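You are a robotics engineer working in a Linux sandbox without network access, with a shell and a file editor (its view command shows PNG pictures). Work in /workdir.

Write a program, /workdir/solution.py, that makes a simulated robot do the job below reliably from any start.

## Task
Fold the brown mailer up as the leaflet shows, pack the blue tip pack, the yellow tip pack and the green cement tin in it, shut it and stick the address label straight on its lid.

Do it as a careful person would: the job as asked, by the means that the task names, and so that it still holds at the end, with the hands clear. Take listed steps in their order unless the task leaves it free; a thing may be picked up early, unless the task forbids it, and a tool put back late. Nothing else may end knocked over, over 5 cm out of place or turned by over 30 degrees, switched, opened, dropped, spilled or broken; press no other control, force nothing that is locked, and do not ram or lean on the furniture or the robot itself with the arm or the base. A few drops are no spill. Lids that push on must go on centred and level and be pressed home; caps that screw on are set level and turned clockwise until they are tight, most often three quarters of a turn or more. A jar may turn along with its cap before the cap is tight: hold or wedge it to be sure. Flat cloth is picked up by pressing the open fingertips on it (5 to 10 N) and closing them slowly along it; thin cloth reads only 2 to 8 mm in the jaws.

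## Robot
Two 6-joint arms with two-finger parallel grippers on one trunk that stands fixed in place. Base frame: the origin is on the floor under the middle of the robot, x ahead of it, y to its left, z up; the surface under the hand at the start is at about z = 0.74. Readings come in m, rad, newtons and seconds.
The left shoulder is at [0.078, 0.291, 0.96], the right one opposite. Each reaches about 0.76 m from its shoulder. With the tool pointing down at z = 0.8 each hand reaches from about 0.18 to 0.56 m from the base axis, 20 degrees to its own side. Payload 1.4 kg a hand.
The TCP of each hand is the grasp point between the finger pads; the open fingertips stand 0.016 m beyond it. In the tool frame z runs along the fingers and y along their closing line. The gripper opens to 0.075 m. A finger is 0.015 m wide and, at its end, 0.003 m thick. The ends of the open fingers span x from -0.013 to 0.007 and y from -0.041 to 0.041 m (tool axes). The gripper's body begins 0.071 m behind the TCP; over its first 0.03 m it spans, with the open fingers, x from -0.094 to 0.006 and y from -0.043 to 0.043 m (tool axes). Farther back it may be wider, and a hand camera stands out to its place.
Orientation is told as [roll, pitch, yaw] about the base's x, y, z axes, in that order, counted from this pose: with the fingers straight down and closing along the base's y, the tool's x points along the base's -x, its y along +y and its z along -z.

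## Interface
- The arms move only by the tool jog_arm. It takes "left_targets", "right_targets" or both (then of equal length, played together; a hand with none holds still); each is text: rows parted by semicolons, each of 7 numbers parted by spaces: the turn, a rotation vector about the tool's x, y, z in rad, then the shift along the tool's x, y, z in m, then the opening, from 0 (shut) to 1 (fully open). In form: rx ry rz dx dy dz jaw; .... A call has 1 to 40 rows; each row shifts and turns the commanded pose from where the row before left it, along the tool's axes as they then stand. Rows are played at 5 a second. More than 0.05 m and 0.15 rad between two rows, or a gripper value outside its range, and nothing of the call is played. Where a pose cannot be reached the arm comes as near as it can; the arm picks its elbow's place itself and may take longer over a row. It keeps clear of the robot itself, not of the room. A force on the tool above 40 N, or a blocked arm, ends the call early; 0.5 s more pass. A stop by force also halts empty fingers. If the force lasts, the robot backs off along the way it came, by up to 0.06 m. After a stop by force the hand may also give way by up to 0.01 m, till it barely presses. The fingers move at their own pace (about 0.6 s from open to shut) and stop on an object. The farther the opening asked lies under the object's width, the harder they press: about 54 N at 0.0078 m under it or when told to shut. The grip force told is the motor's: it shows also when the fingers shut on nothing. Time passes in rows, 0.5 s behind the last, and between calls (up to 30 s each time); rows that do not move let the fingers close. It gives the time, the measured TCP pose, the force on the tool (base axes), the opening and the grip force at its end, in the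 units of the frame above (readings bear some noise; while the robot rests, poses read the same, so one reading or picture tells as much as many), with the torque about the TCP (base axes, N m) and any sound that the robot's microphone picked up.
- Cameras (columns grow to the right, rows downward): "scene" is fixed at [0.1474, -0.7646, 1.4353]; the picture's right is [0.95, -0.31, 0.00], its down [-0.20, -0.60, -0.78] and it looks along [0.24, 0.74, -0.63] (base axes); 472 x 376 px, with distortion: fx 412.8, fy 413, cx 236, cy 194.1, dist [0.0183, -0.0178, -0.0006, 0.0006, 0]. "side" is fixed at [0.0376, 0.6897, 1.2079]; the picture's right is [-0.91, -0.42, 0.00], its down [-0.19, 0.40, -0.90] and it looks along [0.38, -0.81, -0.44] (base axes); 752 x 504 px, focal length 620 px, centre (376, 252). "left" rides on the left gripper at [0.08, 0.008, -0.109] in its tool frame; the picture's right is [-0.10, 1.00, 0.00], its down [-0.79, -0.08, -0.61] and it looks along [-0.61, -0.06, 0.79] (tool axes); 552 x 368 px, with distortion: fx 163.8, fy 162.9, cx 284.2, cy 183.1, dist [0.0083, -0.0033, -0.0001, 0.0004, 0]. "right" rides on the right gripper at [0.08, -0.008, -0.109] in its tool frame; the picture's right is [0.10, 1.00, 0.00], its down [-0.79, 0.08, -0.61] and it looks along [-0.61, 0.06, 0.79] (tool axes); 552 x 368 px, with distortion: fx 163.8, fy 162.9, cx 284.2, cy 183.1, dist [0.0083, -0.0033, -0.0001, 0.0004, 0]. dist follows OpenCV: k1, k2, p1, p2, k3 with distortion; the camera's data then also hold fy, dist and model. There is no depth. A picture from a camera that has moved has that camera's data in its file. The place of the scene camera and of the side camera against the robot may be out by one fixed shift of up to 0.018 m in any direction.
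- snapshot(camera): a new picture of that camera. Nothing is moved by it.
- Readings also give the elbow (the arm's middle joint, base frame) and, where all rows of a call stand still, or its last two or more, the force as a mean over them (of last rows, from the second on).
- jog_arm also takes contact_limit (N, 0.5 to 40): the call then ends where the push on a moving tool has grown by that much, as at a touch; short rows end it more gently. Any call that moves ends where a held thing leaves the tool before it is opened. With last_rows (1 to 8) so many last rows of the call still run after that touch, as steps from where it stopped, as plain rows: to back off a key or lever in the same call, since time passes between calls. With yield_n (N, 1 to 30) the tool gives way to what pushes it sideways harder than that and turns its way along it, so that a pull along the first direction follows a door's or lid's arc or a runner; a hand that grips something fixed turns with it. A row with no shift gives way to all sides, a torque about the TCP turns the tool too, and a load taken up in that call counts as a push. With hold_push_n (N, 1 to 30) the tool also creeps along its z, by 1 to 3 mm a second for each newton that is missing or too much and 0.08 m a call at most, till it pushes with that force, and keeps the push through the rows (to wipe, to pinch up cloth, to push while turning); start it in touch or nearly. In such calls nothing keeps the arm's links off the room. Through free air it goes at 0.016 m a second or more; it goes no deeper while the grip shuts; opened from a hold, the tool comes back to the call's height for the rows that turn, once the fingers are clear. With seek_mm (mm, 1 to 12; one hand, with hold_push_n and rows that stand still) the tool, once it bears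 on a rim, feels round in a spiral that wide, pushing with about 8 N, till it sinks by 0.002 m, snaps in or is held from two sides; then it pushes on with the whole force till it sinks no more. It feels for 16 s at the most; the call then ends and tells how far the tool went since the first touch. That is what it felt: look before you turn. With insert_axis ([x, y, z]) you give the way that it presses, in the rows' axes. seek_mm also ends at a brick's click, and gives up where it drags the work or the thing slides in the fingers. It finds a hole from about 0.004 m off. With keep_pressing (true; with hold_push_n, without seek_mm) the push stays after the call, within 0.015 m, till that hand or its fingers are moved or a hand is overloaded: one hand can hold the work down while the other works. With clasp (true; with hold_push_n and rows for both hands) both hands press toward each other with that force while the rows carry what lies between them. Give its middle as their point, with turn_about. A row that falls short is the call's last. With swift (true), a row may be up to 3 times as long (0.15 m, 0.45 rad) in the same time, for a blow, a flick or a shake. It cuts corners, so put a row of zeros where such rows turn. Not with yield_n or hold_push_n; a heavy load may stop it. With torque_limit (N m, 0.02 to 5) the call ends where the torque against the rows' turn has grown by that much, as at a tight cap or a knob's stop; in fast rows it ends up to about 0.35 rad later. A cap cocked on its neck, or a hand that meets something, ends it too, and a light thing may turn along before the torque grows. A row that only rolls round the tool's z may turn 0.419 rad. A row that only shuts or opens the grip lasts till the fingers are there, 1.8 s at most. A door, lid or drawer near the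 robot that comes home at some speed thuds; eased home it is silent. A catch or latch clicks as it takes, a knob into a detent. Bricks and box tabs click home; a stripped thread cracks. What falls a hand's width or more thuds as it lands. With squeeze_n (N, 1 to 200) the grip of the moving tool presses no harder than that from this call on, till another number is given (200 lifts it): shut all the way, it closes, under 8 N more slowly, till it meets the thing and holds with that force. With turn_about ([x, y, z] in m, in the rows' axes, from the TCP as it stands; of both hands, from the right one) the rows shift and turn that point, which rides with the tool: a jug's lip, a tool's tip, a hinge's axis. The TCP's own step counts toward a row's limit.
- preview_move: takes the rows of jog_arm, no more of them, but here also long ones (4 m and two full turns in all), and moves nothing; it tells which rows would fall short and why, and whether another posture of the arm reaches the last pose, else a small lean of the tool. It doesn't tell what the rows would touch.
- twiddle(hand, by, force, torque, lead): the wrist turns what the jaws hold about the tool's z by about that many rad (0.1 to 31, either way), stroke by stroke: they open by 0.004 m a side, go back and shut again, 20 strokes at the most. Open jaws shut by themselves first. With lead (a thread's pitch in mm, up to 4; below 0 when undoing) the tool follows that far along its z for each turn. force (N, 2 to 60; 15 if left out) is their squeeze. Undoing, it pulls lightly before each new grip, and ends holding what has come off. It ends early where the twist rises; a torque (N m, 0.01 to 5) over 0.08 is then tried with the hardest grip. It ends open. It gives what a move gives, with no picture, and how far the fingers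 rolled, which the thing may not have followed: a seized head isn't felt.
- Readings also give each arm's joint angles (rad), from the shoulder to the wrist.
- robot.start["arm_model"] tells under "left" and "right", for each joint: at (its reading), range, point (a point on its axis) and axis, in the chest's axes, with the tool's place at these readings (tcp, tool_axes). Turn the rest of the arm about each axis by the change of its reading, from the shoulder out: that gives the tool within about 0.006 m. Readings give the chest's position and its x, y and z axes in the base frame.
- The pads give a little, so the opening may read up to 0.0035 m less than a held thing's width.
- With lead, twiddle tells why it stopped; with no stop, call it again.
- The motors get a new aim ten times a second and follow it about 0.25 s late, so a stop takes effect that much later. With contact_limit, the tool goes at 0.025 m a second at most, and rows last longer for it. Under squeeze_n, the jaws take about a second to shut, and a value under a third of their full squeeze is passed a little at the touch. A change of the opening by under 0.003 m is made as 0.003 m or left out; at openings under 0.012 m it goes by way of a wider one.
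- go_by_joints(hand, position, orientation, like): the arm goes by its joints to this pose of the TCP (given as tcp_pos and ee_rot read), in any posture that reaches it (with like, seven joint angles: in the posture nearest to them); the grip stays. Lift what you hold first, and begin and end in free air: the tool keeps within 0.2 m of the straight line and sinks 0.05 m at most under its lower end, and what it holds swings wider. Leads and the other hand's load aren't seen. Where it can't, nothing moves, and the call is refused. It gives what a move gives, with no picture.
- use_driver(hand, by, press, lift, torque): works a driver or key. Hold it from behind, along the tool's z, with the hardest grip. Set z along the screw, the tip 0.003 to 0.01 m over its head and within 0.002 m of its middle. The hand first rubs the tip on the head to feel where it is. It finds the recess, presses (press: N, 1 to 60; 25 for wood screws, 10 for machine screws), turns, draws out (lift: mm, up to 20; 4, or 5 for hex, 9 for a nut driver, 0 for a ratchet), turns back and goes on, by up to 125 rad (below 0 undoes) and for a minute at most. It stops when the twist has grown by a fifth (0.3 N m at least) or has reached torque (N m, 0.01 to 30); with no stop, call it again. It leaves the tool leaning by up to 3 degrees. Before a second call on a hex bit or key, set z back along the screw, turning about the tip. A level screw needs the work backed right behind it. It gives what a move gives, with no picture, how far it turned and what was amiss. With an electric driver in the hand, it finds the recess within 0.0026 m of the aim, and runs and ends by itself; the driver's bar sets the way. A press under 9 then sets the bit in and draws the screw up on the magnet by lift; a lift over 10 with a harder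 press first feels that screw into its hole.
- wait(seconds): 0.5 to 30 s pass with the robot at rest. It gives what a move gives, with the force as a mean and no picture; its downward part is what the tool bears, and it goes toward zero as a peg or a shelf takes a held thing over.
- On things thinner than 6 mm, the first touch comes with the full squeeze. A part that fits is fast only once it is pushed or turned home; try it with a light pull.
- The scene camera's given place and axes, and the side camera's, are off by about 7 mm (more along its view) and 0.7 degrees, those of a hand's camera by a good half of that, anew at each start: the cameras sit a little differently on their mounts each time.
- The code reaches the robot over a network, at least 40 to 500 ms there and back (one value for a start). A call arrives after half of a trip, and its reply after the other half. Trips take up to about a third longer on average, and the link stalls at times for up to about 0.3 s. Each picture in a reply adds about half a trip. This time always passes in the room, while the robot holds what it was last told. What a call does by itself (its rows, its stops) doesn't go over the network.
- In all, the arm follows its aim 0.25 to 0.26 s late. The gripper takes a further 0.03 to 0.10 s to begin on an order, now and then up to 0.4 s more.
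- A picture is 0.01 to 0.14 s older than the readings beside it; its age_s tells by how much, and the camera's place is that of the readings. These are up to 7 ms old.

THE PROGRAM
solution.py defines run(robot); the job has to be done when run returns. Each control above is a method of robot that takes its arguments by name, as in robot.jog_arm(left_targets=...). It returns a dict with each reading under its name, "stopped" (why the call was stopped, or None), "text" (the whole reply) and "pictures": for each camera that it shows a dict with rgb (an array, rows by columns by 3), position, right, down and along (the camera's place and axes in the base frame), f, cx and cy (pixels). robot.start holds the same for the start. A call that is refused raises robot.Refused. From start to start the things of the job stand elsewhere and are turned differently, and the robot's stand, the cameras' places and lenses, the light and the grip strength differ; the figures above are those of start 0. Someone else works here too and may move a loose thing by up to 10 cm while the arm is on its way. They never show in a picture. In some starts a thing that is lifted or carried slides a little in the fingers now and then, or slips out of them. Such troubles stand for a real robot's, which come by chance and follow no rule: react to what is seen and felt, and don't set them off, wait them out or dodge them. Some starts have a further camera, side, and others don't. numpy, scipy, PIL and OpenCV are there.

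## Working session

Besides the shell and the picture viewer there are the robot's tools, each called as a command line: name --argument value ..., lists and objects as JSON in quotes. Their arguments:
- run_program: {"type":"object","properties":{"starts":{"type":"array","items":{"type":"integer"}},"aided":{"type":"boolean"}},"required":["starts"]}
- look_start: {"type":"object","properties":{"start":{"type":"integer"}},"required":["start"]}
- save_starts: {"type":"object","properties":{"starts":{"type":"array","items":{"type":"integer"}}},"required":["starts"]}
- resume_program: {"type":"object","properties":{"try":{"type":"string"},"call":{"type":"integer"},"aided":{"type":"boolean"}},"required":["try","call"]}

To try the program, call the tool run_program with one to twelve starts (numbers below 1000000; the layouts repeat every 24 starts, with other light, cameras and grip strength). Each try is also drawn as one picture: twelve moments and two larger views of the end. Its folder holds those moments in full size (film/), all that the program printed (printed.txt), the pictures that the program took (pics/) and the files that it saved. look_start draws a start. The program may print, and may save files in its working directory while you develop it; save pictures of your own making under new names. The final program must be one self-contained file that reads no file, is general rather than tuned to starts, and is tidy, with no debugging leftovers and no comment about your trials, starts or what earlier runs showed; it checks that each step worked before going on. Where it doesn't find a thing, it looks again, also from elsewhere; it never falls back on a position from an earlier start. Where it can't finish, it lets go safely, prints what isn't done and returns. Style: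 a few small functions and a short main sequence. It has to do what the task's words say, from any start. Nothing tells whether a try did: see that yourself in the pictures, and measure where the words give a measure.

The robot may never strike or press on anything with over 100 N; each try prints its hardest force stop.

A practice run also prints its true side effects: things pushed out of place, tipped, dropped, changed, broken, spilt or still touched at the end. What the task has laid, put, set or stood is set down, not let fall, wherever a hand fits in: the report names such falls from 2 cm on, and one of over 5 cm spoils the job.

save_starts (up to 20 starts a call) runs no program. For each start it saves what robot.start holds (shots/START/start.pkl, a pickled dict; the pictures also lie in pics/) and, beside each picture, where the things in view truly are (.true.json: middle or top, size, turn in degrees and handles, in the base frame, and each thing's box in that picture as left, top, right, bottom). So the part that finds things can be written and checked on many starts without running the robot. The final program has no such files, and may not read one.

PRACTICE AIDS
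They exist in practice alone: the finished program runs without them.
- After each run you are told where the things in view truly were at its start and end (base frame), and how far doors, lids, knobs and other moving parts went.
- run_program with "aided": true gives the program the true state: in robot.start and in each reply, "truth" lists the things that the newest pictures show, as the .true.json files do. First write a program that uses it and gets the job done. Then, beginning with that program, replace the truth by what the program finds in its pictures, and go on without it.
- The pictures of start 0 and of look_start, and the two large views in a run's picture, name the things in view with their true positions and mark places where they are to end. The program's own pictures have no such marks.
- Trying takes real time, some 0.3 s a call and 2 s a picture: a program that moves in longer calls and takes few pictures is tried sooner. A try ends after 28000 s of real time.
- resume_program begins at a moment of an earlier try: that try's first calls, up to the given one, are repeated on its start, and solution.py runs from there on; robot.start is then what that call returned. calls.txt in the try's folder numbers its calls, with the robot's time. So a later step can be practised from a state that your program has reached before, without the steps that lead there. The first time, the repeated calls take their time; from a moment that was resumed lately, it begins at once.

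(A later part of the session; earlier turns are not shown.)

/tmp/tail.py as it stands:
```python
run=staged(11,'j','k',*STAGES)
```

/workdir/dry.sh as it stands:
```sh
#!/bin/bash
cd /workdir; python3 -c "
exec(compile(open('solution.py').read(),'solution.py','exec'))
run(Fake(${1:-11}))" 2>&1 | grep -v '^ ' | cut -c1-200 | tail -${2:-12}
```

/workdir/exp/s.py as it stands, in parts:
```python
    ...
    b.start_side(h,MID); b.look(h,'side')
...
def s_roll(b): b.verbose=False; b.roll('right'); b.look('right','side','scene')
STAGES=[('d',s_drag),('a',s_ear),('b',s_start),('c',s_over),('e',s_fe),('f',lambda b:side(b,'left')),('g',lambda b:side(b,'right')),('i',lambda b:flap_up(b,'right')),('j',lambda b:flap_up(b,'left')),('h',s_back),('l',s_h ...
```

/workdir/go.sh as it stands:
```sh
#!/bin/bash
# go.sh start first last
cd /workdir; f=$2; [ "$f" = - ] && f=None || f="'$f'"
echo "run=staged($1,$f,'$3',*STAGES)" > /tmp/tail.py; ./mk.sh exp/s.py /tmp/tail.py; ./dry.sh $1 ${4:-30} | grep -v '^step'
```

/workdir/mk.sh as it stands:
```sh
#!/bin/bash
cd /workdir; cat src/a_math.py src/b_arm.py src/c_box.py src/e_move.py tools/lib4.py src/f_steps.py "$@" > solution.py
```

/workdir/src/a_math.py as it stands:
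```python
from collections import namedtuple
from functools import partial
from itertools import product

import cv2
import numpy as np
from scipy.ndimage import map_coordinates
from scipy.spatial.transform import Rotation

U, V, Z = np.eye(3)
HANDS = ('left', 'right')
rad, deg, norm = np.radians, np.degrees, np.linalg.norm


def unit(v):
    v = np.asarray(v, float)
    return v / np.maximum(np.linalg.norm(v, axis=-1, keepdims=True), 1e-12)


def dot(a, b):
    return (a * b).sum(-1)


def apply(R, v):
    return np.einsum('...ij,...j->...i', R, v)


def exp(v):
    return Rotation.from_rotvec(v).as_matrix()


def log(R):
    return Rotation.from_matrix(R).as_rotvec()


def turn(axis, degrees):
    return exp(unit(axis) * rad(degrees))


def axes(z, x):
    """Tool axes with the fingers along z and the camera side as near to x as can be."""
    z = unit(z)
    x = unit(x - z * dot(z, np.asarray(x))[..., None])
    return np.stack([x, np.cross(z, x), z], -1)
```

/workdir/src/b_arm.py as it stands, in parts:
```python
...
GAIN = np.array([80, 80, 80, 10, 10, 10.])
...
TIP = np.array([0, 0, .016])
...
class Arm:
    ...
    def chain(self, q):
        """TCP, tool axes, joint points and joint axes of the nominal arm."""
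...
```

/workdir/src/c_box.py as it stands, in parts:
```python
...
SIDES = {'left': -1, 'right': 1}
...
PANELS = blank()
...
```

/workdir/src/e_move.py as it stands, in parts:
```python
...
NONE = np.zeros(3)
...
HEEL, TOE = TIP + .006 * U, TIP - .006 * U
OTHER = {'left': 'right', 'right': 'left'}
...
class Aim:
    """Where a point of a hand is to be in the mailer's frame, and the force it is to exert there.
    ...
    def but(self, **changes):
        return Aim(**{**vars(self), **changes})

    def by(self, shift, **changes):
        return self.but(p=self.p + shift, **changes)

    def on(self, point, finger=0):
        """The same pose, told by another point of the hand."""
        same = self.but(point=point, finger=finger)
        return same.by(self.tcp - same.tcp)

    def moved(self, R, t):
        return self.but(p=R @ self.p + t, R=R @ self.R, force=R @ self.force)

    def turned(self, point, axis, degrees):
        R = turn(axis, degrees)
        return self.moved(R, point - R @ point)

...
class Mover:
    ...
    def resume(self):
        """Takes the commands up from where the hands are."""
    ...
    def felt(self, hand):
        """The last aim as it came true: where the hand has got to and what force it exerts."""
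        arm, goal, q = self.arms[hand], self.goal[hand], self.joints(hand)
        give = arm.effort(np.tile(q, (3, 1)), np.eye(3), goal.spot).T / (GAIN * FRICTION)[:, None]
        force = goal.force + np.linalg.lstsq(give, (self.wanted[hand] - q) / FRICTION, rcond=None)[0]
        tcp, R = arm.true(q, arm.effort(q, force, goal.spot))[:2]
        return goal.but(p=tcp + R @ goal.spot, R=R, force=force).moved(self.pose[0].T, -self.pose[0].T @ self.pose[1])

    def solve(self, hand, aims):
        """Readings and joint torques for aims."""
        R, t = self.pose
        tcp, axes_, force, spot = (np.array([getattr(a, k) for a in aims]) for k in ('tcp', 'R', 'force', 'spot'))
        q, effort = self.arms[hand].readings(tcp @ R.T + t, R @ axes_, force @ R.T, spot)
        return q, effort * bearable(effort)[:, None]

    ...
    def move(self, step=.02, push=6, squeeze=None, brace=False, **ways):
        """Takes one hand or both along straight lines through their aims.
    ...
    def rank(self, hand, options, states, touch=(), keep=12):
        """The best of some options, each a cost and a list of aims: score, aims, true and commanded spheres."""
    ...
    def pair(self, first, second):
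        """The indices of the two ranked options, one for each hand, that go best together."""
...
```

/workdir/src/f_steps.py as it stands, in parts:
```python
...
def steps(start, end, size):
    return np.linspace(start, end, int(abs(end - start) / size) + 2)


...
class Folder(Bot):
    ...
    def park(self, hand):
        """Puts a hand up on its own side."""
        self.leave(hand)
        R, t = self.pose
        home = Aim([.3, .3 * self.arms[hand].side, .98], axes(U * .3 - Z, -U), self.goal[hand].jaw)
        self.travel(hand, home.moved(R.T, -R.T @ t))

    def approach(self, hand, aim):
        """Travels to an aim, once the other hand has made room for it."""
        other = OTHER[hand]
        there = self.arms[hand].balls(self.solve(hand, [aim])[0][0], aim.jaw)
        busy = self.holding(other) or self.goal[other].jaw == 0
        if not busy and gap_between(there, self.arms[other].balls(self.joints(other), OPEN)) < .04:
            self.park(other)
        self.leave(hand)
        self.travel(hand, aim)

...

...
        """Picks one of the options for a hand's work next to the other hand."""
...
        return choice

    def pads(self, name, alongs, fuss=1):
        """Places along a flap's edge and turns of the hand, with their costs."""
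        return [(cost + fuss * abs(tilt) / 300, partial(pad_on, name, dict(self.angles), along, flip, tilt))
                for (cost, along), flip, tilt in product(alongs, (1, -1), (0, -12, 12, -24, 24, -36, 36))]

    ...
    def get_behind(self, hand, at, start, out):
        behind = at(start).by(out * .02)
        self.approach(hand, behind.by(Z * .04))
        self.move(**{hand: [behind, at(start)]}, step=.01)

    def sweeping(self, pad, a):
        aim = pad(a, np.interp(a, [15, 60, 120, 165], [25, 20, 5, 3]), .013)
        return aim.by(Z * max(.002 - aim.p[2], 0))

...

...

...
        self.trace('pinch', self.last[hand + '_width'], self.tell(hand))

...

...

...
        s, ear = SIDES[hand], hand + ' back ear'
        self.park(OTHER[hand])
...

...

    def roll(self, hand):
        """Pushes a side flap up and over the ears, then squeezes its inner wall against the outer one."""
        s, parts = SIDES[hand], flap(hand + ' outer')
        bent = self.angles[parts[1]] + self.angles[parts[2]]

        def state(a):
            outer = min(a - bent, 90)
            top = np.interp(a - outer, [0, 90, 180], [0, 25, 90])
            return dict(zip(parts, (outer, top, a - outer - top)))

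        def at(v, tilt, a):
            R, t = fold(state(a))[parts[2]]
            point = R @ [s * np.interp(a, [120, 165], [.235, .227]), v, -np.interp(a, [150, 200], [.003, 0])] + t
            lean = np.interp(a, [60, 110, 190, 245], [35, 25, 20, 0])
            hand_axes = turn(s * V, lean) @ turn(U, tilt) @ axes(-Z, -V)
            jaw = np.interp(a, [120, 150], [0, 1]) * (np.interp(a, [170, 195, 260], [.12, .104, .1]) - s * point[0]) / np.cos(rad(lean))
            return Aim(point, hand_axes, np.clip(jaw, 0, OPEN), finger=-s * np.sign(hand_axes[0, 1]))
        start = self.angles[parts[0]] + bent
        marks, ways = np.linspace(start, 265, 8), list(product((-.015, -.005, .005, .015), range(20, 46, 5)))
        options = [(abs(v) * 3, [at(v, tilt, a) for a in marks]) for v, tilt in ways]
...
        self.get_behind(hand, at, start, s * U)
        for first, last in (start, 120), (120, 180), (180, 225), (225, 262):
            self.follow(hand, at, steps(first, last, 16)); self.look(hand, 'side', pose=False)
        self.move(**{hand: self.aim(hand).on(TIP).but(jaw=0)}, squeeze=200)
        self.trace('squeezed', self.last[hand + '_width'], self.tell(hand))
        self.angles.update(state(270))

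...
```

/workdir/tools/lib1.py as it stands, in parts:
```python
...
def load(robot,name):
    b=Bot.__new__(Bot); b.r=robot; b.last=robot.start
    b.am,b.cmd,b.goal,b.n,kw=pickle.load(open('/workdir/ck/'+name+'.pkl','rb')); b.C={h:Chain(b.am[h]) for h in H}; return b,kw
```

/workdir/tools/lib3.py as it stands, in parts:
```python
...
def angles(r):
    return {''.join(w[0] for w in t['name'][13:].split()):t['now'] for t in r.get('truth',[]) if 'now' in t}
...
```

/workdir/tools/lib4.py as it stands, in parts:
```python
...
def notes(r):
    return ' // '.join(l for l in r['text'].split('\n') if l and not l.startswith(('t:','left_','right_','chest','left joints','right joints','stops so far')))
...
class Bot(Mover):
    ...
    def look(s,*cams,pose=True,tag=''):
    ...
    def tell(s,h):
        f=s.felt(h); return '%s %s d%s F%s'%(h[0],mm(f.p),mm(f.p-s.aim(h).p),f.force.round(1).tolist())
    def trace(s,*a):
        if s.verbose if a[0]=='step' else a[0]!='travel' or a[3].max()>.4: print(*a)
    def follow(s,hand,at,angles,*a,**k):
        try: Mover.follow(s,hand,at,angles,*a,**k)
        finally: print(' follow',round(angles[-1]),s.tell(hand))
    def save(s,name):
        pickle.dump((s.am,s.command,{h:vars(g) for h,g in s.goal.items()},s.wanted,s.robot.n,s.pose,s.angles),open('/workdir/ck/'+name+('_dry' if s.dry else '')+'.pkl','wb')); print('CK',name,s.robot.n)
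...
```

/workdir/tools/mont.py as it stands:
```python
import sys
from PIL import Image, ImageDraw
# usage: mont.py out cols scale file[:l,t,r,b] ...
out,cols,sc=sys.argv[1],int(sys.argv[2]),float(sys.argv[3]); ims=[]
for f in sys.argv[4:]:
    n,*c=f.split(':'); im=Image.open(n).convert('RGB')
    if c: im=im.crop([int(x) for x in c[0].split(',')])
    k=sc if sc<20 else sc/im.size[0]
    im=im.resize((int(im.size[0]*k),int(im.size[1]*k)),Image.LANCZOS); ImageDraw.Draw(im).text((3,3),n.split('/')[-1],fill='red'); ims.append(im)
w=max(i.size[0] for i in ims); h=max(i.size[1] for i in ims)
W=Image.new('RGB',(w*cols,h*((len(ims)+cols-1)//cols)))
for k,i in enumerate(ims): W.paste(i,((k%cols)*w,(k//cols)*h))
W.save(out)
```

resume_program --try "runs/065_start11" --call 291 --aided true

```text
start 11: the program ran to its end; ended at 527 s after 15 calls; force stops 0; side effects: parcel left back ear is still touched; parcel right side is still touched; parcel right inner is still touched; picture: runs/066_start11/film.png
truly, at the start (base frame, m): brown mailer middle [0.421, -0.001, 0.741], turned -98.0 degrees; blue tip pack middle [0.369, 0.274, 0.749], turned -116.0 degrees; brown mailer inside top [0.425, -0.001, 0.743], turned -98.0 degrees; yellow tip pack middle [0.551, 0.285, 0.749], turned 166.0 degrees; green cement tin middle [0.632, 0.184, 0.748], turned 66.0 degrees; address label middle [0.54, -0.367, 0.815], turned -99.0 degrees; brown mailer right front ear middle [0.313, -0.107, 0.741], turned to -0.0 degrees (shut 90.0, open 0.0); brown mailer right outer wall middle [0.402, -0.135, 0.741], turned to -0.0 degrees (shut 90.0, open 0.0); brown mailer right wall top middle [0.396, -0.174, 0.741], turned to 0.0 degrees (shut 90.0, open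 0.0); brown mailer right inner wall middle [0.391, -0.213, 0.741], turned to 0.0 degrees (shut 90.0, open 0.0); brown mailer front wall middle [0.329, 0.012, 0.741], turned to -0.0 degrees (shut 90.0, open 0.0); brown mailer right back ear middle [0.495, -0.133, 0.741], turned to 0.0 degrees (shut 90.0, open 0.0); brown mailer back wall middle [0.513, -0.014, 0.741], turned to -0.0 degrees (shut 90.0, open 0.0); brown mailer left front ear middle [0.347, 0.131, 0.741], turned to -0.0 degrees (shut 90.0, open 0.0); brown mailer right lid wing middle [0.587, -0.139, 0.741], turned to 0.0 degrees (shut 90.0, open 0.0); brown mailer left outer wall middle [0.439, 0.133, 0.741], turned to -0.0 degrees (shut 90.0, open 0.0)
truly, at the end (base frame, m): brown mailer middle [0.42, 0.003, 0.741], turned -89.0 degrees; blue tip pack middle [0.362, 0.277, 0.749], turned -122.0 degrees; brown mailer inside top [0.424, 0.003, 0.743], turned -89.0 degrees; yellow tip pack middle [0.551, 0.285, 0.749], turned 166.0 degrees; green cement tin middle [0.632, 0.184, 0.748], turned 66.0 degrees; address label middle [0.54, -0.367, 0.815], turned -99.0 degrees; brown mailer right inner wall middle [0.421, -0.081, 0.784], turned to 119.7 degrees (shut 90.0, open 0.0); brown mailer right outer wall middle [0.422, -0.095, 0.778], turned to 90.0 degrees (shut 90.0, open 0.0); brown mailer right wall top middle [0.422, -0.093, 0.817], turned to 45.8 degrees (shut 90.0, open 0.0); brown mailer left back ear middle [0.457, 0.099, 0.781], turned to 89.2 degrees (shut 90.0, open 0.0); brown mailer right front ear middle [0.379, -0.093, 0.782], turned to 89.5 degrees (shut 90.0, open 0.0); brown mailer left outer wall middle [0.417, 0.129, 0.765], turned to 40.2 degrees (shut 90.0, open 0.0); brown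 mailer right back ear middle [0.46, -0.091, 0.781], turned to 89.7 degrees (shut 90.0, open 0.0); brown mailer left front ear middle [0.375, 0.101, 0.782], turned to 81.9 degrees (shut 90.0, open 0.0); brown mailer left wall top middle [0.417, 0.16, 0.791], turned to 3.4 degrees (shut 90.0, open 0.0); brown mailer left inner wall middle [0.416, 0.178, 0.825], turned to 19.4 degrees (shut 90.0, open 0.0)
truly, parts that move: brown mailer right front ear turns from 90 (shut) to 0 (open) degrees: -0 at the start, -0 to 92 on the way, 89.5 at the end; brown mailer right outer wall turns from 90 (shut) to 0 (open) degrees: -0 at the start, -0 to 90.6 on the way, 90 at the end; brown mailer right wall top turns from 90 (shut) to 0 (open) degrees: 0 at the start, 0 to 45.8 on the way, 45.8 at the end; brown mailer right inner wall turns from 90 (shut) to 0 (open) degrees: 0 at the start, 0 to 121.1 on the way, 119.7 at the end; brown mailer front wall turns from 90 (shut) to 0 (open) degrees: -0 at the start, -0 to 72.1 on the way, 72.1 at the end; brown mailer right back ear turns from 90 (shut) to 0 (open) degrees: 0 at the start, 0 to 91.5 on the way, 89.7 at the end; brown mailer back wall turns from 90 (shut) to 0 (open) degrees: -0 at the start, -0 to 76.7 on the way, 76.6 at the end; brown mailer left front ear turns from 90 (shut) to 0 (open) degrees: -0 at the start, -0 to 82 on the way, 81.9 at the end
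open 0.0298 17.8 r [88, -2, 41] d[-4, 1, 2] F[0.5, 0.4, -0.8]  ri=113.8 rt=35.9 ([0.42, 0.003, 0.742], -89.0, 0)
down 0.0296 17.9 r [88, -2, 40] d[-3, 0, 13] F[-0.7, 2.5, -11.9]   ([0.42, 0.003, 0.741], -89.0, 0)
down 0.0291 13.7 r [87, -2, 40] d[-4, 1, 26] F[-1.8, 4.7, -21.6]   
press 0.0289 13.2 r [86, -2, 40] d[-1, 0, 0] F[0.3, 0.1, -19.8]  rt=37.9 
squeeze 0.0194 51.1 r [90, -3, 39] d[3, -1, -1] F[-0.3, 0.1, -21.9]  ri=120.7 rt=41.7 
again 0.0179 43.0 r [93, -4, 37] d[6, -3, -3] F[-0.5, -0.0, -21.2]  rt=45.1
```

```bash
cd /workdir
python3 - <<'E'
s=open('src/f_steps.py').read()
a=s.index('    def raise_back'); b=s.index('    def roll')
s=s[:a]+'''    def swung(self, grip, angle, weight=6):
        """A grip on a back ear, given for the upright wall, with the wall at this angle; it presses the base down."""
        aim = grip.turned(PANELS['back'].hinge, U, angle - 90)
        moment = np.interp(angle, [0, 15, 35], [0, .36, .22])
        under = np.array([aim.p[0], PANELS['back'].hinge[1] - moment / weight, aim.p[2]])
        return aim.on(aim.R.T @ (under - aim.tcp)).but(force=-weight * Z)

    def pinch(self, hand, aim, squeeze=200, jaw=.03):
        """Comes in along the fingers and shuts them."""
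        aim = aim.on(TIP).but(force=NONE)
        self.approach(hand, aim.by(-aim.R[:, 2] * .055, jaw=jaw))
        self.move(**{hand: [aim.but(jaw=jaw), aim.but(jaw=0)]}, step=.012, squeeze=squeeze)
        self.trace('pinch', self.last[hand + '_width'], self.tell(hand))

    def let_go(self, hand, jaw=.03, back=.055):
        aim = self.felt(hand).on(TIP).but(force=NONE)
        self.move(**{hand: [aim, aim.but(jaw=jaw), aim.by(-aim.R[:, 2] * back, jaw=jaw)]})

    def settle(self, hand, force, point, times=2):
        """Lets a hand give way until it exerts this force through a point."""
        for _ in range(times):
            aim = self.felt(hand)
            self.move(**{hand: aim.on(aim.R.T @ (point - aim.tcp)).but(force=force)})

    def start_back(self, hand, angle=48):
        """Pinches a standing back ear and swings the back wall half way up by it."""
        s, ear = SIDES[hand], hand + ' back ear'
        self.park(OTHER[hand])
        grips = [Aim([s * .095, .034, .033], turn(U, 90 + tilt) @ axes(-Z, -V)) for tilt in range(-10, 16, 5)]
        marks = np.linspace(0, angle, 4)
        grip = grips[self.pick(hand, [(k / 50, [self.swung(g, a) for a in marks]) for k, g in enumerate(grips)],
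                               [{'back': a} for a in marks], [ear, 'back'])]
        self.pinch(hand, self.swung(grip, 0))
        self.move(**{hand: [self.swung(grip, a, 5) for a in steps(0, angle, 4)]})
        self.trace('swung', self.tell(hand))
        self.angles['back'] = angle

    def hold_walls(self, hand):
        """Takes the back wall over by its other ear and swings it upright, till the fingers' edge lies on the front ear
        and so holds the front wall too, which the other hand has pushed upright."""
        s, other, start = SIDES[hand], OTHER[hand], self.angles['back']
        corner = np.array([s * .095, -.0035, .057])
        grip = Aim(corner, turn(U, 47) @ axes(-Z, -V), point=HEEL - .036 * Z).turned(PANELS['back'].hinge, U, 2)
        self.pinch(hand, self.swung(grip, start))
        self.let_go(other)
        self.move(**{hand: [self.swung(grip, a) for a in steps(start, 72, 5)]})
        self.angles['back'] = 72
        self.look(other, 'side')
        pads, start = self.pads('front', [(0, s * u) for u in (.04, .055, .07)]), self.angles['front']
        at = partial(self.sweeping, pads[self.pick(other, [(cost, [self.sweeping(pad, a) for a in (start, 91)]) for cost, pad in pads],
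                                                   [{}, {'front': 91, 'back': 88}], ['front'], self.swung(grip, 88))][1])
        self.get_behind(other, at, start, -V)
        self.follow(other, at, [start, 82, 91, 91])
        self.look('side', other)
        self.move(**{hand: [self.swung(grip, a) for a in steps(72, 86, 5)]})
        self.look('side')
        for _ in range(3):
            self.settle(hand, -10 * Z, corner, 1); self.trace('settled', self.tell(hand)); self.look('side')
        self.move(**{other: [at(91).by(-V * .02), at(91).by(-V * .02 + Z * .04)]})
        self.angles.update(back=88, front=89)

'''+s[b:]
s=s.replace("""        other = OTHER[hand]
        held = self.rank(other, [(0, [self.aim(other)])], [{}])
        at = partial(at, *ways[self.pair(self.rank(hand, options, [state(a) for a in marks], parts + [hand + ' front ear', hand + ' back ear']), held)[0]])
        self.trace('roll', at.args, self.margin)
""","""        at = partial(at, *ways[self.pick(hand, options, [state(a) for a in marks], parts + [hand + ' front ear', hand + ' back ear'])])
""")
s=s.replace("""    def pads(self, name""","""    def pick(self, hand, options, states, touch, beside=None):
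        \"\"\"Picks one of the options for a hand's work next to the other hand.\"\"\"
        other = self.rank(OTHER[hand], [(0, [beside or self.aim(OTHER[hand])])], [{}])[0]._replace(grade=1.1)
        choice = self.pair(self.rank(hand, options, states, touch, keep=40), [other])[0]
        self.trace('pick', hand, choice, self.margin[0][:4], *self.margin[2:])
        return choice

    def pads(self, name""")
open('src/f_steps.py','w').write(s)
s=open('exp/s.py').read()
a=s.index('def s_back'); b=s.index('def s_roll')
s=s[:a]+"def s_back(b): b.start_back('right'); b.look('left','side')\ndef s_hold(b): b.hold_walls('left'); b.look('right','side','scene')\n"+s[b:]
s=s.replace("('h',s_back),","('h',s_back),('l',s_hold),")
open('exp/s.py','w').write(s)
E
./go.sh 11 j k 40
```

```text
pick right 3 [ 0.461  0.031  0.133 -0.   ] 0.297 0.297
pinch 0.075 r [95, 87, 24] d[0, 0, 0] F[0.0, 0.0, 0.0]
swung r [95, 12, 40] d[0, 0, 0] F[0.0, 0.0, -5.0]
CK h 244
pinch 0.075 l [-95, 56, 47] d[0, 0, 0] F[0.0, 0.0, 0.0]
pick right 38 [0.796 0.081 0.103 0.013] 0.051 0.043
settled l [-95, -3, 57] d[0, 0, 0] F[0.0, 0.0, -10.0]
settled l [-95, -3, 57] d[0, 0, 0] F[0.0, 0.0, -10.0]
settled l [-95, -3, 57] d[0, 0, 0] F[0.0, 0.0, -10.0]
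CK l 258
pick right 8 [0.673 0.049 0.083 0.01 ] 0.051 0.063
squeezed 0.075 r [92, -5, 27] d[0, 0, 0] F[0.0, 0.0, 0.0]
CK k 275
```

resume_program --try "runs/063_start11" --call 239 --aided true

```text
start 11: the program ran to its end; ended at 519 s after 54 calls; force stops 0; side effects: parcel left back ear is still touched; parcel right side is still touched; parcel right inner is still touched; picture: runs/067_start11/film.png
truly, at the start (base frame, m): brown mailer middle [0.421, -0.001, 0.741], turned -98.0 degrees; blue tip pack middle [0.369, 0.274, 0.749], turned -116.0 degrees; brown mailer inside top [0.425, -0.001, 0.743], turned -98.0 degrees; yellow tip pack middle [0.551, 0.285, 0.749], turned 166.0 degrees; green cement tin middle [0.632, 0.184, 0.748], turned 66.0 degrees; address label middle [0.54, -0.367, 0.815], turned -99.0 degrees; brown mailer right front ear middle [0.313, -0.107, 0.741], turned to -0.0 degrees (shut 90.0, open 0.0); brown mailer right outer wall middle [0.402, -0.135, 0.741], turned to -0.0 degrees (shut 90.0, open 0.0); brown mailer right wall top middle [0.396, -0.174, 0.741], turned to 0.0 degrees (shut 90.0, open 0.0); brown mailer right inner wall middle [0.391, -0.213, 0.741], turned to 0.0 degrees (shut 90.0, open 0.0); brown mailer front wall middle [0.329, 0.012, 0.741], turned to -0.0 degrees (shut 90.0, open 0.0); brown mailer right back ear middle [0.495, -0.133, 0.741], turned to 0.0 degrees (shut 90.0, open 0.0); brown mailer back wall middle [0.513, -0.014, 0.741], turned to -0.0 degrees (shut 90.0, open 0.0); brown mailer left front ear middle [0.347, 0.131, 0.741], turned to -0.0 degrees (shut 90.0, open 0.0); brown mailer right lid wing middle [0.587, -0.139, 0.741], turned to 0.0 degrees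 (shut 90.0, open 0.0); brown mailer left outer wall middle [0.439, 0.133, 0.741], turned to -0.0 degrees (shut 90.0, open 0.0)
truly, at the end (base frame, m): brown mailer middle [0.423, 0.0, 0.741], turned -90.0 degrees; blue tip pack middle [0.362, 0.277, 0.749], turned -122.0 degrees; brown mailer inside top [0.427, 0.0, 0.743], turned -90.0 degrees; yellow tip pack middle [0.551, 0.285, 0.749], turned 166.0 degrees; green cement tin middle [0.632, 0.184, 0.748], turned 66.0 degrees; address label middle [0.54, -0.367, 0.815], turned -99.0 degrees; brown mailer right inner wall middle [0.423, -0.082, 0.786], turned to 122.9 degrees (shut 90.0, open 0.0); brown mailer left back ear middle [0.457, 0.094, 0.778], turned to 90.6 degrees (shut 90.0, open 0.0); brown mailer right outer wall middle [0.423, -0.098, 0.778], turned to 90.3 degrees (shut 90.0, open 0.0); brown mailer right wall top middle [0.423, -0.096, 0.817], turned to 37.3 degrees (shut 90.0, open 0.0); brown mailer right front ear middle [0.381, -0.095, 0.782], turned to 89.8 degrees (shut 90.0, open 0.0); brown mailer left outer wall middle [0.424, 0.127, 0.764], turned to 38.4 degrees (shut 90.0, open 0.0); brown mailer right back ear middle [0.456, -0.095, 0.778], turned to 90.7 degrees (shut 90.0, open 0.0); brown mailer left front ear middle [0.381, 0.098, 0.782], turned to 81.9 degrees (shut 90.0, open 0.0); brown mailer left wall top middle [0.424, 0.158, 0.789], turned to 3.4 degrees (shut 90.0, open 0.0); brown mailer left inner wall middle [0.424, 0.178, 0.823], turned to 19.4 degrees (shut 90.0, open 0.0)
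truly, parts that move: brown mailer right front ear turns from 90 (shut) to 0 (open) degrees: -0 at the start, -0 to 91 on the way, 89.8 at the end; brown mailer right outer wall turns from 90 (shut) to 0 (open) degrees: -0 at the start, -0 to 90.3 on the way, 90.3 at the end; brown mailer right wall top turns from 90 (shut) to 0 (open) degrees: 0 at the start, 0 to 37.3 on the way, 37.3 at the end; brown mailer right inner wall turns from 90 (shut) to 0 (open) degrees: 0 at the start, 0 to 122.9 on the way, 122.9 at the end; brown mailer front wall turns from 90 (shut) to 0 (open) degrees: -0 at the start, -0 to 87.4 on the way, 73.7 at the end; brown mailer right back ear turns from 90 (shut) to 0 (open) degrees: 0 at the start, 0 to 91.5 on the way, 90.7 at the end; brown mailer back wall turns from 90 (shut) to 0 (open) degrees: -0 at the start, -0.1 to 86.5 on the way, 86.5 at the end; brown mailer left front ear turns from 90 (shut) to 0 (open) degrees: -0 at the start, -0 to 82.1 on the way, 81.9 at the end
pick right 3 [ 0.461  0.031  0.133 -0.   ] 0.297 0.297
pinch 0.0021 r [98, 88, 23] d[3, 0, -1] F[0.1, -0.2, 0.3]
swung r [96, 12, 39] d[1, -1, -1] F[-0.4, 0.5, -5.5]
 b=47.8 ([0.422, 0.0, 0.741], -91.0, 0)
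CK h 246
pinch 0.0021 l [-95, 56, 46] d[0, -1, -2] F[-0.0, -0.2, 0.7]
 lbe=90.2 
pick right 38 [0.793 0.081 0.104 0.014] 0.05 0.042
 follow 91 r [72, -58, 61] d[2, -1, 1] F[-0.5, 1.3, -1.1]
 f=87.4 lo=38.4 ([0.423, 0.0, 0.741], -90.0, 0)
  ([0.423, 0.0, 0.742], -90.0, 0)
settled l [-94, -4, 56] d[1, 0, -1] F[-0.3, -0.4, -9.7]
  
settled l [-95, -4, 57] d[0, 0, 0] F[0.3, 0.1, -10.7]
  ([0.423, 0.0, 0.741], -90.0, 0)
settled l [-95, -4, 57] d[0, 0, 0] F[0.5, 0.3, -10.9]
  
 b=86.4 f=73.7 
CK l 271
pick right 7 [0.804 0.05  0.095 0.011] 0.054 0.061
 follow 120 r [73, -5, 131] d[1, 0, -2] F[-0.4, -0.3, -0.1]
 ri=34.5 rt=12 
 follow 180 r [49, -6, 81] d[3, -1, -3] F[-0.5, 0.4, -3.0]
 rfe=88.8 ri=75.4 ro=87.9 rt=21 
 follow 225 r [59, -4, 46] d[2, 1, 1] F[0.5, 0.5, -2.8]
 ri=117.4 rt=17.3 
 follow 262 r [82, -2, 40] d[-1, 3, 13] F[0.3, 4.2, -10.6]
FAILED the card is jammed
```

```bash
cd /workdir && ls runs/067_start11/pics/*.png | sed 's/.*\///' | tr '\n' ' '; echo; sed -n '255,272p' runs/067_start11/calls.txt | cut -c1-110
```

```text
291_side.png 297_left.png 298_side.png 304_right.png 305_side.png 311_side.png 312_right.png 314_side.png 316_side.png 318_side.png 320_side.png 322_right.png 323_side.png 324_scene.png 331_right.png 332_side.png 337_right.png 338_side.png 342_right.png 343_side.png 
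255 485.1 s jog_arm
256 486.1 s jog_arm
257 487.2 s jog_arm
258 487.3 s snapshot
259 487.5 s snapshot
260 489.0 s jog_arm
261 489.1 s snapshot
262 490.1 s jog_arm
263 490.2 s snapshot
264 491.1 s jog_arm
265 491.2 s snapshot
266 492.1 s jog_arm
267 492.3 s snapshot
268 493.6 s jog_arm
269 493.9 s snapshot
270 494.1 s snapshot
271 494.3 s snapshot
272 499.5 s jog_arm
```

```bash
cd /workdir && P=runs/067_start11/pics; python3 tools/mont.py v/m.png 3 520 $P/320_side.png:220,170,460,380 $P/323_side.png:220,170,460,380 $P/322_right.png:150,0,450,260
```

```text
(no output)
```

View /workdir/v/m.png

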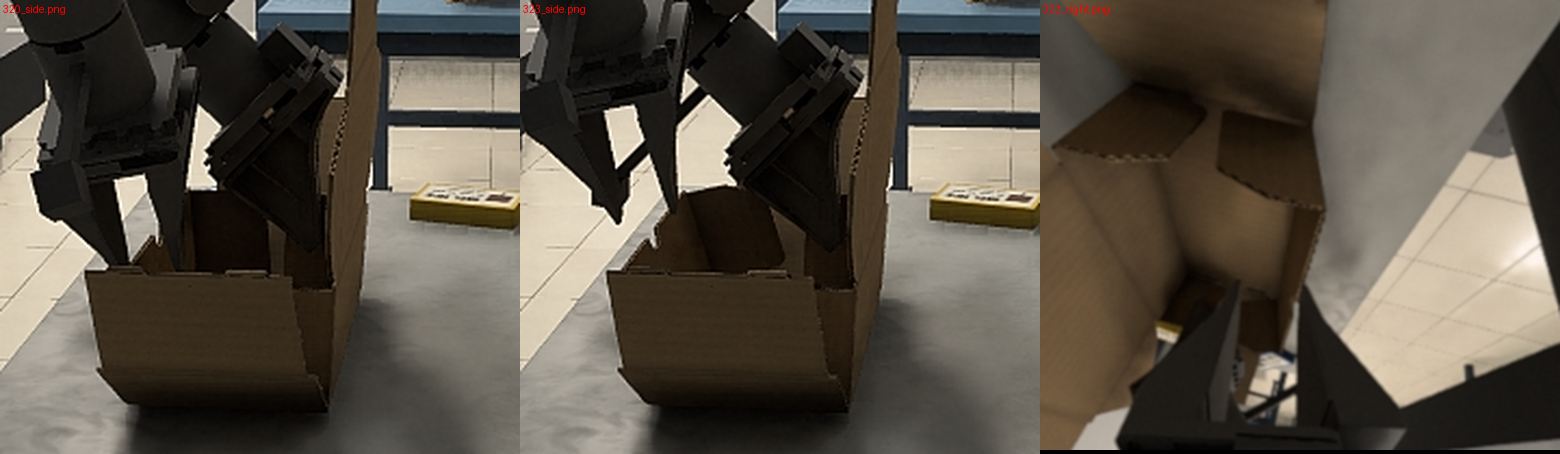

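```bash
cd /workdir
python3 - <<'E'
s=open('src/f_steps.py').read()
a=s.index('    def settle'); b=s.index('    def start_back'); s=s[:a]+s[b:]
s=s.replace("""point=HEEL - .036 * Z).turned(PANELS['back'].hinge, U, 2)
""","""point=HEEL - .038 * Z).turned(PANELS['back'].hinge, U, 2)
        grip = grip.turned(np.array([s * .095, .0563, 0]), s * Z, 90 - self.angles[hand + ' front ear'])
""")
s=s.replace("self.follow(other, at, [start, 82, 91, 91])","self.follow(other, at, [start, 84, 93, 93])")
s=s.replace("""        self.look('side')
        for _ in range(3):
            self.settle(hand, -10 * Z, corner, 1); self.trace('settled', self.tell(hand)); self.look('side')
""","""        for a in 88, 90, 92, 94:
            self.move(**{hand: self.swung(grip, a, 10)}); self.trace('landed', self.tell(hand)); self.look(other)
""")
open('src/f_steps.py','w').write(s)
E
python3 - <<'E'
exec(open('/workdir/src/a_math.py').read())
# left ear at 82 must swing outward (-u)
s=-1; p=np.array([s*.095,.0035,0]); h=np.array([s*.095,.0563,0]); print(turn(s*Z,8)@(p-h)+h)
E
./go.sh 11 h k 40
```

```text
[-0.10234834  0.00401385  0.        ]
pinch 0.075 l [-99, 57, 45] d[0, 0, 0] F[0.0, 0.0, 0.0]
pick right 36 [0.964 0.081 0.104 0.019] 0.035 0.048
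landed l [-104, 34, 57] d[0, 0, 0] F[0.0, 0.0, -10.0]
landed l [-104, 34, 55] d[0, 0, 0] F[0.0, 0.0, -10.0]
landed l [-104, 34, 53] d[0, 0, 0] F[0.0, 0.0, -10.0]
landed l [-104, 34, 51] d[0, 0, 0] F[0.0, 0.0, -10.0]
CK l 261
pick right 8 [0.672 0.049 0.083 0.01 ] 0.079 0.073
squeezed 0.075 r [92, -5, 27] d[0, 0, 0] F[0.0, 0.0, 0.0]
CK k 278
```

```bash
cd /workdir && sed -i 's/(180, 225), (225, 262):/(180, 225), (225, 250):/; s/self.follow(hand, at, steps(first, last, 16)); self.look(hand, .side., pose=False)/self.follow(hand, at, steps(first, last, 16), 20); self.look(hand, pose=False)/' src/f_steps.py && ./go.sh 11 h k 1
```

```text
CK k 277
```

resume_program --try "runs/067_start11" --call 246 --aided true

```text
start 11: the program ran to its end; ended at 521 s after 49 calls; force stops 0; side effects: parcel left front ear is still touched; parcel left back ear is still touched; parcel right side is still touched; parcel right inner is still touched; picture: runs/068_start11/film.png
truly, at the start (base frame, m): brown mailer middle [0.421, -0.001, 0.741], turned -98.0 degrees; blue tip pack middle [0.369, 0.274, 0.749], turned -116.0 degrees; brown mailer inside top [0.425, -0.001, 0.743], turned -98.0 degrees; yellow tip pack middle [0.551, 0.285, 0.749], turned 166.0 degrees; green cement tin middle [0.632, 0.184, 0.748], turned 66.0 degrees; address label middle [0.54, -0.367, 0.815], turned -99.0 degrees; brown mailer right front ear middle [0.313, -0.107, 0.741], turned to -0.0 degrees (shut 90.0, open 0.0); brown mailer right outer wall middle [0.402, -0.135, 0.741], turned to -0.0 degrees (shut 90.0, open 0.0); brown mailer right wall top middle [0.396, -0.174, 0.741], turned to 0.0 degrees (shut 90.0, open 0.0); brown mailer right inner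 wall middle [0.391, -0.213, 0.741], turned to 0.0 degrees (shut 90.0, open 0.0); brown mailer front wall middle [0.329, 0.012, 0.741], turned to -0.0 degrees (shut 90.0, open 0.0); brown mailer right back ear middle [0.495, -0.133, 0.741], turned to 0.0 degrees (shut 90.0, open 0.0); brown mailer back wall middle [0.513, -0.014, 0.741], turned to -0.0 degrees (shut 90.0, open 0.0); brown mailer left front ear middle [0.347, 0.131, 0.741], turned to -0.0 degrees (shut 90.0, open 0.0); brown mailer right lid wing middle [0.587, -0.139, 0.741], turned to 0.0 degrees (shut 90.0, open 0.0); brown mailer left outer wall middle [0.439, 0.133, 0.741], turned to -0.0 degrees (shut 90.0, open 0.0)
truly, at the end (base frame, m): brown mailer middle [0.425, 0.001, 0.744], turned -88.0 degrees; blue tip pack middle [0.362, 0.277, 0.749], turned -122.0 degrees; brown mailer inside top [0.429, 0.001, 0.746], turned -88.0 degrees; yellow tip pack middle [0.551, 0.285, 0.749], turned 166.0 degrees; green cement tin middle [0.632, 0.184, 0.748], turned 66.0 degrees; address label middle [0.54, -0.367, 0.815], turned -99.0 degrees; brown mailer right inner wall middle [0.427, -0.091, 0.785], turned to 122.5 degrees (shut 90.0, open 0.0); brown mailer right outer wall middle [0.427, -0.097, 0.781], turned to 90.4 degrees (shut 90.0, open 0.0); brown mailer left back ear middle [0.453, 0.101, 0.782], turned to 80.7 degrees (shut 90.0, open 0.0); brown mailer right front ear middle [0.394, -0.095, 0.779], turned to 89.9 degrees (shut 90.0, open 0.0); brown mailer right wall top middle [0.425, -0.094, 0.819], turned to 57.0 degrees (shut 90.0, open 0.0); brown mailer left outer wall middle [0.419, 0.13, 0.763], turned to 31.6 degrees (shut 90.0, open 0.0); brown mailer right back ear middle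 [0.46, -0.093, 0.782], turned to 89.9 degrees (shut 90.0, open 0.0); brown mailer left front ear middle [0.386, 0.099, 0.779], turned to 80.4 degrees (shut 90.0, open 0.0); brown mailer left wall top middle [0.417, 0.164, 0.784], turned to 3.4 degrees (shut 90.0, open 0.0); brown mailer left inner wall middle [0.414, 0.188, 0.815], turned to 19.4 degrees (shut 90.0, open 0.0)
truly, parts that move: brown mailer right front ear turns from 90 (shut) to 0 (open) degrees: -0 at the start, -0 to 90 on the way, 89.9 at the end; brown mailer right outer wall turns from 90 (shut) to 0 (open) degrees: -0 at the start, -0 to 90.4 on the way, 90.4 at the end; brown mailer right wall top turns from 90 (shut) to 0 (open) degrees: 0 at the start, 0 to 57 on the way, 57 at the end; brown mailer right inner wall turns from 90 (shut) to 0 (open) degrees: 0 at the start, 0 to 131.3 on the way, 122.5 at the end; brown mailer front wall turns from 90 (shut) to 0 (open) degrees: -0 at the start, -0 to 87.3 on the way, 87.3 at the end; brown mailer right back ear turns from 90 (shut) to 0 (open) degrees: 0 at the start, 0 to 91.5 on the way, 89.9 at the end; brown mailer back wall turns from 90 (shut) to 0 (open) degrees: -0 at the start, -0.1 to 86.9 on the way, 86.8 at the end; brown mailer left front ear turns from 90 (shut) to 0 (open) degrees: -0 at the start, -0 to 82 on the way, 80.4 at the end
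pinch 0.0021 l [-98, 57, 43] d[1, 0, -2] F[-0.2, -0.1, 0.8]
 lbe=82.2 ([0.422, 0.0, 0.742], -91.0, 0)
pick right 36 [0.964 0.081 0.104 0.019] 0.035 0.048
 follow 93 r [73, -58, 60] d[3, -3, 0] F[-0.2, 1.0, 0.1]
 f=87.1 ([0.423, 0.0, 0.741], -90.0, 0)
landed l [-100, 36, 55] d[3, 2, -2] F[-1.1, -2.7, -6.6]
 lo=36.3 ([0.423, 0.0, 0.742], -90.0, 0)
landed l [-100, 36, 55] d[4, 2, 0] F[-1.1, -2.1, -6.6]
 lo=31.6 ([0.424, 0.0, 0.743], -89.0, 1)
landed l [-100, 39, 57] d[4, 4, 4] F[-1.0, -2.3, -7.1]
  ([0.425, 0.001, 0.744], -89.0, 2)
landed l [-99, 38, 57] d[5, 4, 6] F[-0.6, -0.3, -8.3]
  ([0.425, 0.001, 0.745], -88.0, 3)
 b=86.9 
CK l 272
pick right 7 [0.864 0.05  0.1   0.01 ] 0.09 0.074
 follow 120 r [74, -4, 131] d[1, 1, -2] F[-0.2, -0.3, 0.0]
 ri=33.8 rt=11.7 ([0.425, 0.001, 0.744], -88.0, 3)
 follow 180 r [47, -4, 83] d[1, 1, 0] F[0.1, -0.2, -2.0]
 rfe=89.5 ri=73.4 ro=89.4 rt=21.3 
 follow 225 r [60, -5, 42] d[3, 0, -2] F[1.2, -0.2, -1.6]
 ri=121.4 ro=87.6 rt=18.5 
 follow 250 r [76, -2, 35] d[3, 3, 5] F[-0.3, 0.8, -2.7]
 ri=131.3 ro=90.1 rt=27.6 
squeezed 0.0084 r [95, -3, 35] d[8, 2, 4] F[-0.9, 0.7, -2.6]
 lfe=80.4 ri=122.6 rt=56.9 
CK k 295
```

```bash
cd /workdir
cat > exp/e33.py <<'E'
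@guard
def run(robot):
    b=Folder(robot,11,'k')
    def show(t): print(t,b.last['right_width'],b.last['right_finger_force'],b.tell('right'),end=' '); b.look('right',pose=False)
    f=b.felt('right').on(TIP).but(force=NONE,jaw=0)
    b.move(right=f.but(jaw=.016)); show('open')
    g=Aim([.093,.012,.03],turn(U,38)@axes(-Z,-V),.016)
    b.move(right=g,step=.004); show('tilt')
    for z,F in (.02,2),(.014,6),(.01,12),(.008,18):
        b.move(right=g.but(p=[.093,.012,z],force=-F*Z),step=.003,push=3); show('down')
    b.move(right=b.aim('right').but(jaw=0),squeeze=12); show('squeeze')
    b.move(right=b.aim('right').but(jaw=.012)); b.move(right=b.aim('right').but(jaw=0),squeeze=200); show('squeeze')
    b.look('side',pose=False)
    b.move(right=b.aim('right').but(jaw=.025)); show('open')
E
./mk.sh exp/e33.py; ./dry.sh 11 3
```

```text
open 0.075 0.1 r [87, -5, 31] d[0, 0, 0] F[0.0, 0.0, 0.0] tilt 0.075 0.1 r [93, 12, 30] d[0, 0, 0] F[0.0, 0.0, 0.0] down 0.075 0.1 r [93, 12, 20] d[0, 0, 0] F[0.0, 0.0, -2.0] down 0.075 0.1 r [93, 12,
```

resume_program --try "runs/068_start11" --call 295 --aided true

```text
start 11: the program ran to its end; ended at 535 s after 20 calls; force stops 0; side effects: parcel left front ear is still touched; parcel left back ear is still touched; parcel right side is still touched; parcel right roll is still touched; picture: runs/069_start11/film.png
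truly, at the start (base frame, m): brown mailer middle [0.421, -0.001, 0.741], turned -98.0 degrees; blue tip pack middle [0.369, 0.274, 0.749], turned -116.0 degrees; brown mailer inside top [0.425, -0.001, 0.743], turned -98.0 degrees; yellow tip pack middle [0.551, 0.285, 0.749], turned 166.0 degrees; green cement tin middle [0.632, 0.184, 0.748], turned 66.0 degrees; address label middle [0.54, -0.367, 0.815], turned -99.0 degrees; brown mailer right front ear middle [0.313, -0.107, 0.741], turned to -0.0 degrees (shut 90.0, open 0.0); brown mailer right outer wall middle [0.402, -0.135, 0.741], turned to -0.0 degrees (shut 90.0, open 0.0); brown mailer right wall top middle [0.396, -0.174, 0.741], turned to 0.0 degrees (shut 90.0, open 0.0); brown mailer right inner wall middle [0.391, -0.213, 0.741], turned to 0.0 degrees (shut 90.0, open 0.0); brown mailer front wall middle [0.329, 0.012, 0.741], turned to -0.0 degrees (shut 90.0, open 0.0); brown mailer right back ear middle [0.495, -0.133, 0.741], turned to 0.0 degrees (shut 90.0, open 0.0); brown mailer back wall middle [0.513, -0.014, 0.741], turned to -0.0 degrees (shut 90.0, open 0.0); brown mailer left front ear middle [0.347, 0.131, 0.741], turned to -0.0 degrees (shut 90.0, open 0.0); brown mailer right lid wing middle [0.587, -0.139, 0.741], turned to 0.0 degrees (shut 90.0, open 0.0); brown mailer left outer wall middle [0.439, 0.133, 0.741], turned to -0.0 degrees (shut 90.0, open 0.0)
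truly, at the end (base frame, m): brown mailer middle [0.424, 0.001, 0.741], turned -87.0 degrees; blue tip pack middle [0.362, 0.277, 0.749], turned -122.0 degrees; brown mailer inside top [0.428, 0.002, 0.743], turned -87.0 degrees; yellow tip pack middle [0.551, 0.285, 0.749], turned 166.0 degrees; green cement tin middle [0.632, 0.184, 0.748], turned 66.0 degrees; address label middle [0.54, -0.367, 0.815], turned -99.0 degrees; brown mailer right inner wall middle [0.429, -0.09, 0.781], turned to 109.0 degrees (shut 90.0, open 0.0); brown mailer right outer wall middle [0.43, -0.097, 0.778], turned to 89.9 degrees (shut 90.0, open 0.0); brown mailer left back ear middle [0.451, 0.102, 0.778], turned to 80.4 degrees (shut 90.0, open 0.0); brown mailer right back ear middle [0.462, -0.092, 0.778], turned to 89.5 degrees (shut 90.0, open 0.0); brown mailer right front ear middle [0.396, -0.096, 0.778], turned to 89.5 degrees (shut 90.0, open 0.0); brown mailer right wall top middle [0.429, -0.094, 0.816], turned to 69.7 degrees (shut 90.0, open 0.0); brown mailer left outer wall middle [0.417, 0.133, 0.757], turned to 24.3 degrees (shut 90.0, open 0.0); brown mailer left front ear middle [0.384, 0.1, 0.778], turned to 75.4 degrees (shut 90.0, open 0.0); brown mailer left lid wing middle [0.479, 0.119, 0.869], turned to 0.0 degrees (shut 90.0, open 0.0); brown mailer left inner wall middle [0.413, 0.196, 0.801], turned to 19.4 degrees (shut 90.0, open 0.0)
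truly, parts that move: brown mailer right front ear turns from 90 (shut) to 0 (open) degrees: -0 at the start, -0 to 90 on the way, 89.5 at the end; brown mailer right outer wall turns from 90 (shut) to 0 (open) degrees: -0 at the start, -0 to 90.4 on the way, 89.9 at the end; brown mailer right wall top turns from 90 (shut) to 0 (open) degrees: 0 at the start, 0 to 71.6 on the way, 69.7 at the end; brown mailer right inner wall turns from 90 (shut) to 0 (open) degrees: 0 at the start, 0 to 131.3 on the way, 109 at the end; brown mailer front wall turns from 90 (shut) to 0 (open) degrees: -0 at the start, -0 to 87.3 on the way, 87.3 at the end; brown mailer right back ear turns from 90 (shut) to 0 (open) degrees: 0 at the start, 0 to 90.6 on the way, 89.5 at the end; brown mailer back wall turns from 90 (shut) to 0 (open) degrees: -0 at the start, -0 to 86.9 on the way, 86.8 at the end; brown mailer left front ear turns from 90 (shut) to 0 (open) degrees: -0 at the start, -0 to 82 on the way, 75.4 at the end
open 0.0163 0.5 r [95, -2, 34] d[0, 1, -1] F[0.4, -0.3, 0.9]  rt=50.3 ([0.425, 0.001, 0.744], -88.0, 3)
tilt 0.016 0.9 r [94, 7, 28] d[1, -5, -2] F[0.0, 1.2, -0.5]  ri=124.3 rt=47.7 ([0.425, 0.001, 0.744], -88.0, 2)
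down 0.016 1.4 r [94, 9, 20] d[1, -3, 0] F[-0.1, 1.2, -3.4]  rt=49.6 
down 0.0158 1.1 r [93, 9, 21] d[0, -3, 7] F[-0.7, 4.0, -11.6]  ri=122.1 
down 0.0158 1.0 r [92, 9, 20] d[-1, -3, 10] F[-1.0, 5.7, -20.1]  ri=116.1 rt=57.6 ([0.425, 0.001, 0.744], -87.0, 2)
down 0.0158 0.4 r [92, 10, 18] d[-1, -2, 10] F[-1.4, 5.9, -26.5]  lo=29.2 ri=103.1 rt=71.6 ([0.425, 0.001, 0.743], -87.0, 2)
squeeze 0.0146 9.4 r [93, 10, 18] d[0, -2, 10] F[-1.4, 5.8, -26.4]   
squeeze 0.0086 55.0 r [93, 10, 19] d[0, -2, 11] F[-1.4, 6.1, -26.7]  ri=108.6 
  
open 0.0251 0.2 r [86, 13, 19] d[-7, 1, 11] F[-0.5, 4.8, -25.1]  lfe=75.4 lo=24.3 rt=69.7 ([0.424, 0.001, 0.741], -87.0, 0)
```

```bash
cd /workdir && cat > exp/e34.py <<'E'
@guard
def run(robot):
    b=Folder(robot,11,'k'); b.robot.n=315
    lg=b.goal['left'],b.command['left'],b.wanted['left']
    b.resume(); b.goal['right']=b.goal['right'].but(jaw=.025)
    if not b.dry:
        b.goal['left'],b.command['left'],b.wanted['left']=lg
        b.look('right'); print(list(b.last)); print(notes(robot.start))
        # the right command still carries the press: take it from the same calls
    def show(t): print(t,b.last['right_width'],b.tell('right'),end=' '); b.look('side')
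    g=Aim([.093,.012,.008],turn(U,38)@axes(-Z,-V),.025,-18*Z)
    R,t=turn(Z,-90),np.array([.423,0,.74]); keep=b.pose
    b.pose=pickle.load(open('/workdir/ck/k.pkl','rb'))[5]
    q,e=b.solve('right',[g]); b.command['right']=b.arms['right'].chain((q+e/GAIN)[0])[:2]; b.goal['right']=g.moved(*b.pose); b.wanted['right']=q[0]
    b.move(right=[g.but(force=NONE).by(Z*.012),g.but(force=NONE).by(Z*.03)]); show('off')
    b.move(right=g.but(force=NONE).by(Z*.09)); show('up')
    p=Aim([.093,0,.082],turn(U,25)@axes(-Z,-V),0,point=HEEL)
    b.move(right=[p.by(Z*.02),p.by(Z*.004),p],step=.006); show('on')
    for F in 8,16,25:
        b.move(right=p.by(-Z*.003,force=-F*Z),push=3); show('press')
    b.move(right=[p,p.by(Z*.03)]); show('off'); b.look('right','scene')
    b.angles.update(back=87,front=87); b.let_go('left'); show('free'); b.look('left','scene'); b.save('k2')
E
./mk.sh exp/e34.py; ./dry.sh 11 3
```

```text
off 0.075 r [93, 12, 38] d[0, 0, 0] F[0.0, 0.0, 0.0] up 0.075 r [93, 12, 98] d[0, 0, 0] F[0.0, 0.0, 0.0] on 0.075 r [93, 0, 82] d[0, 0, 0] F[0.0, 0.0, 0.0] press 0.075 r [93, 0, 79] d[0, 0, 0] F[0.0, 
```

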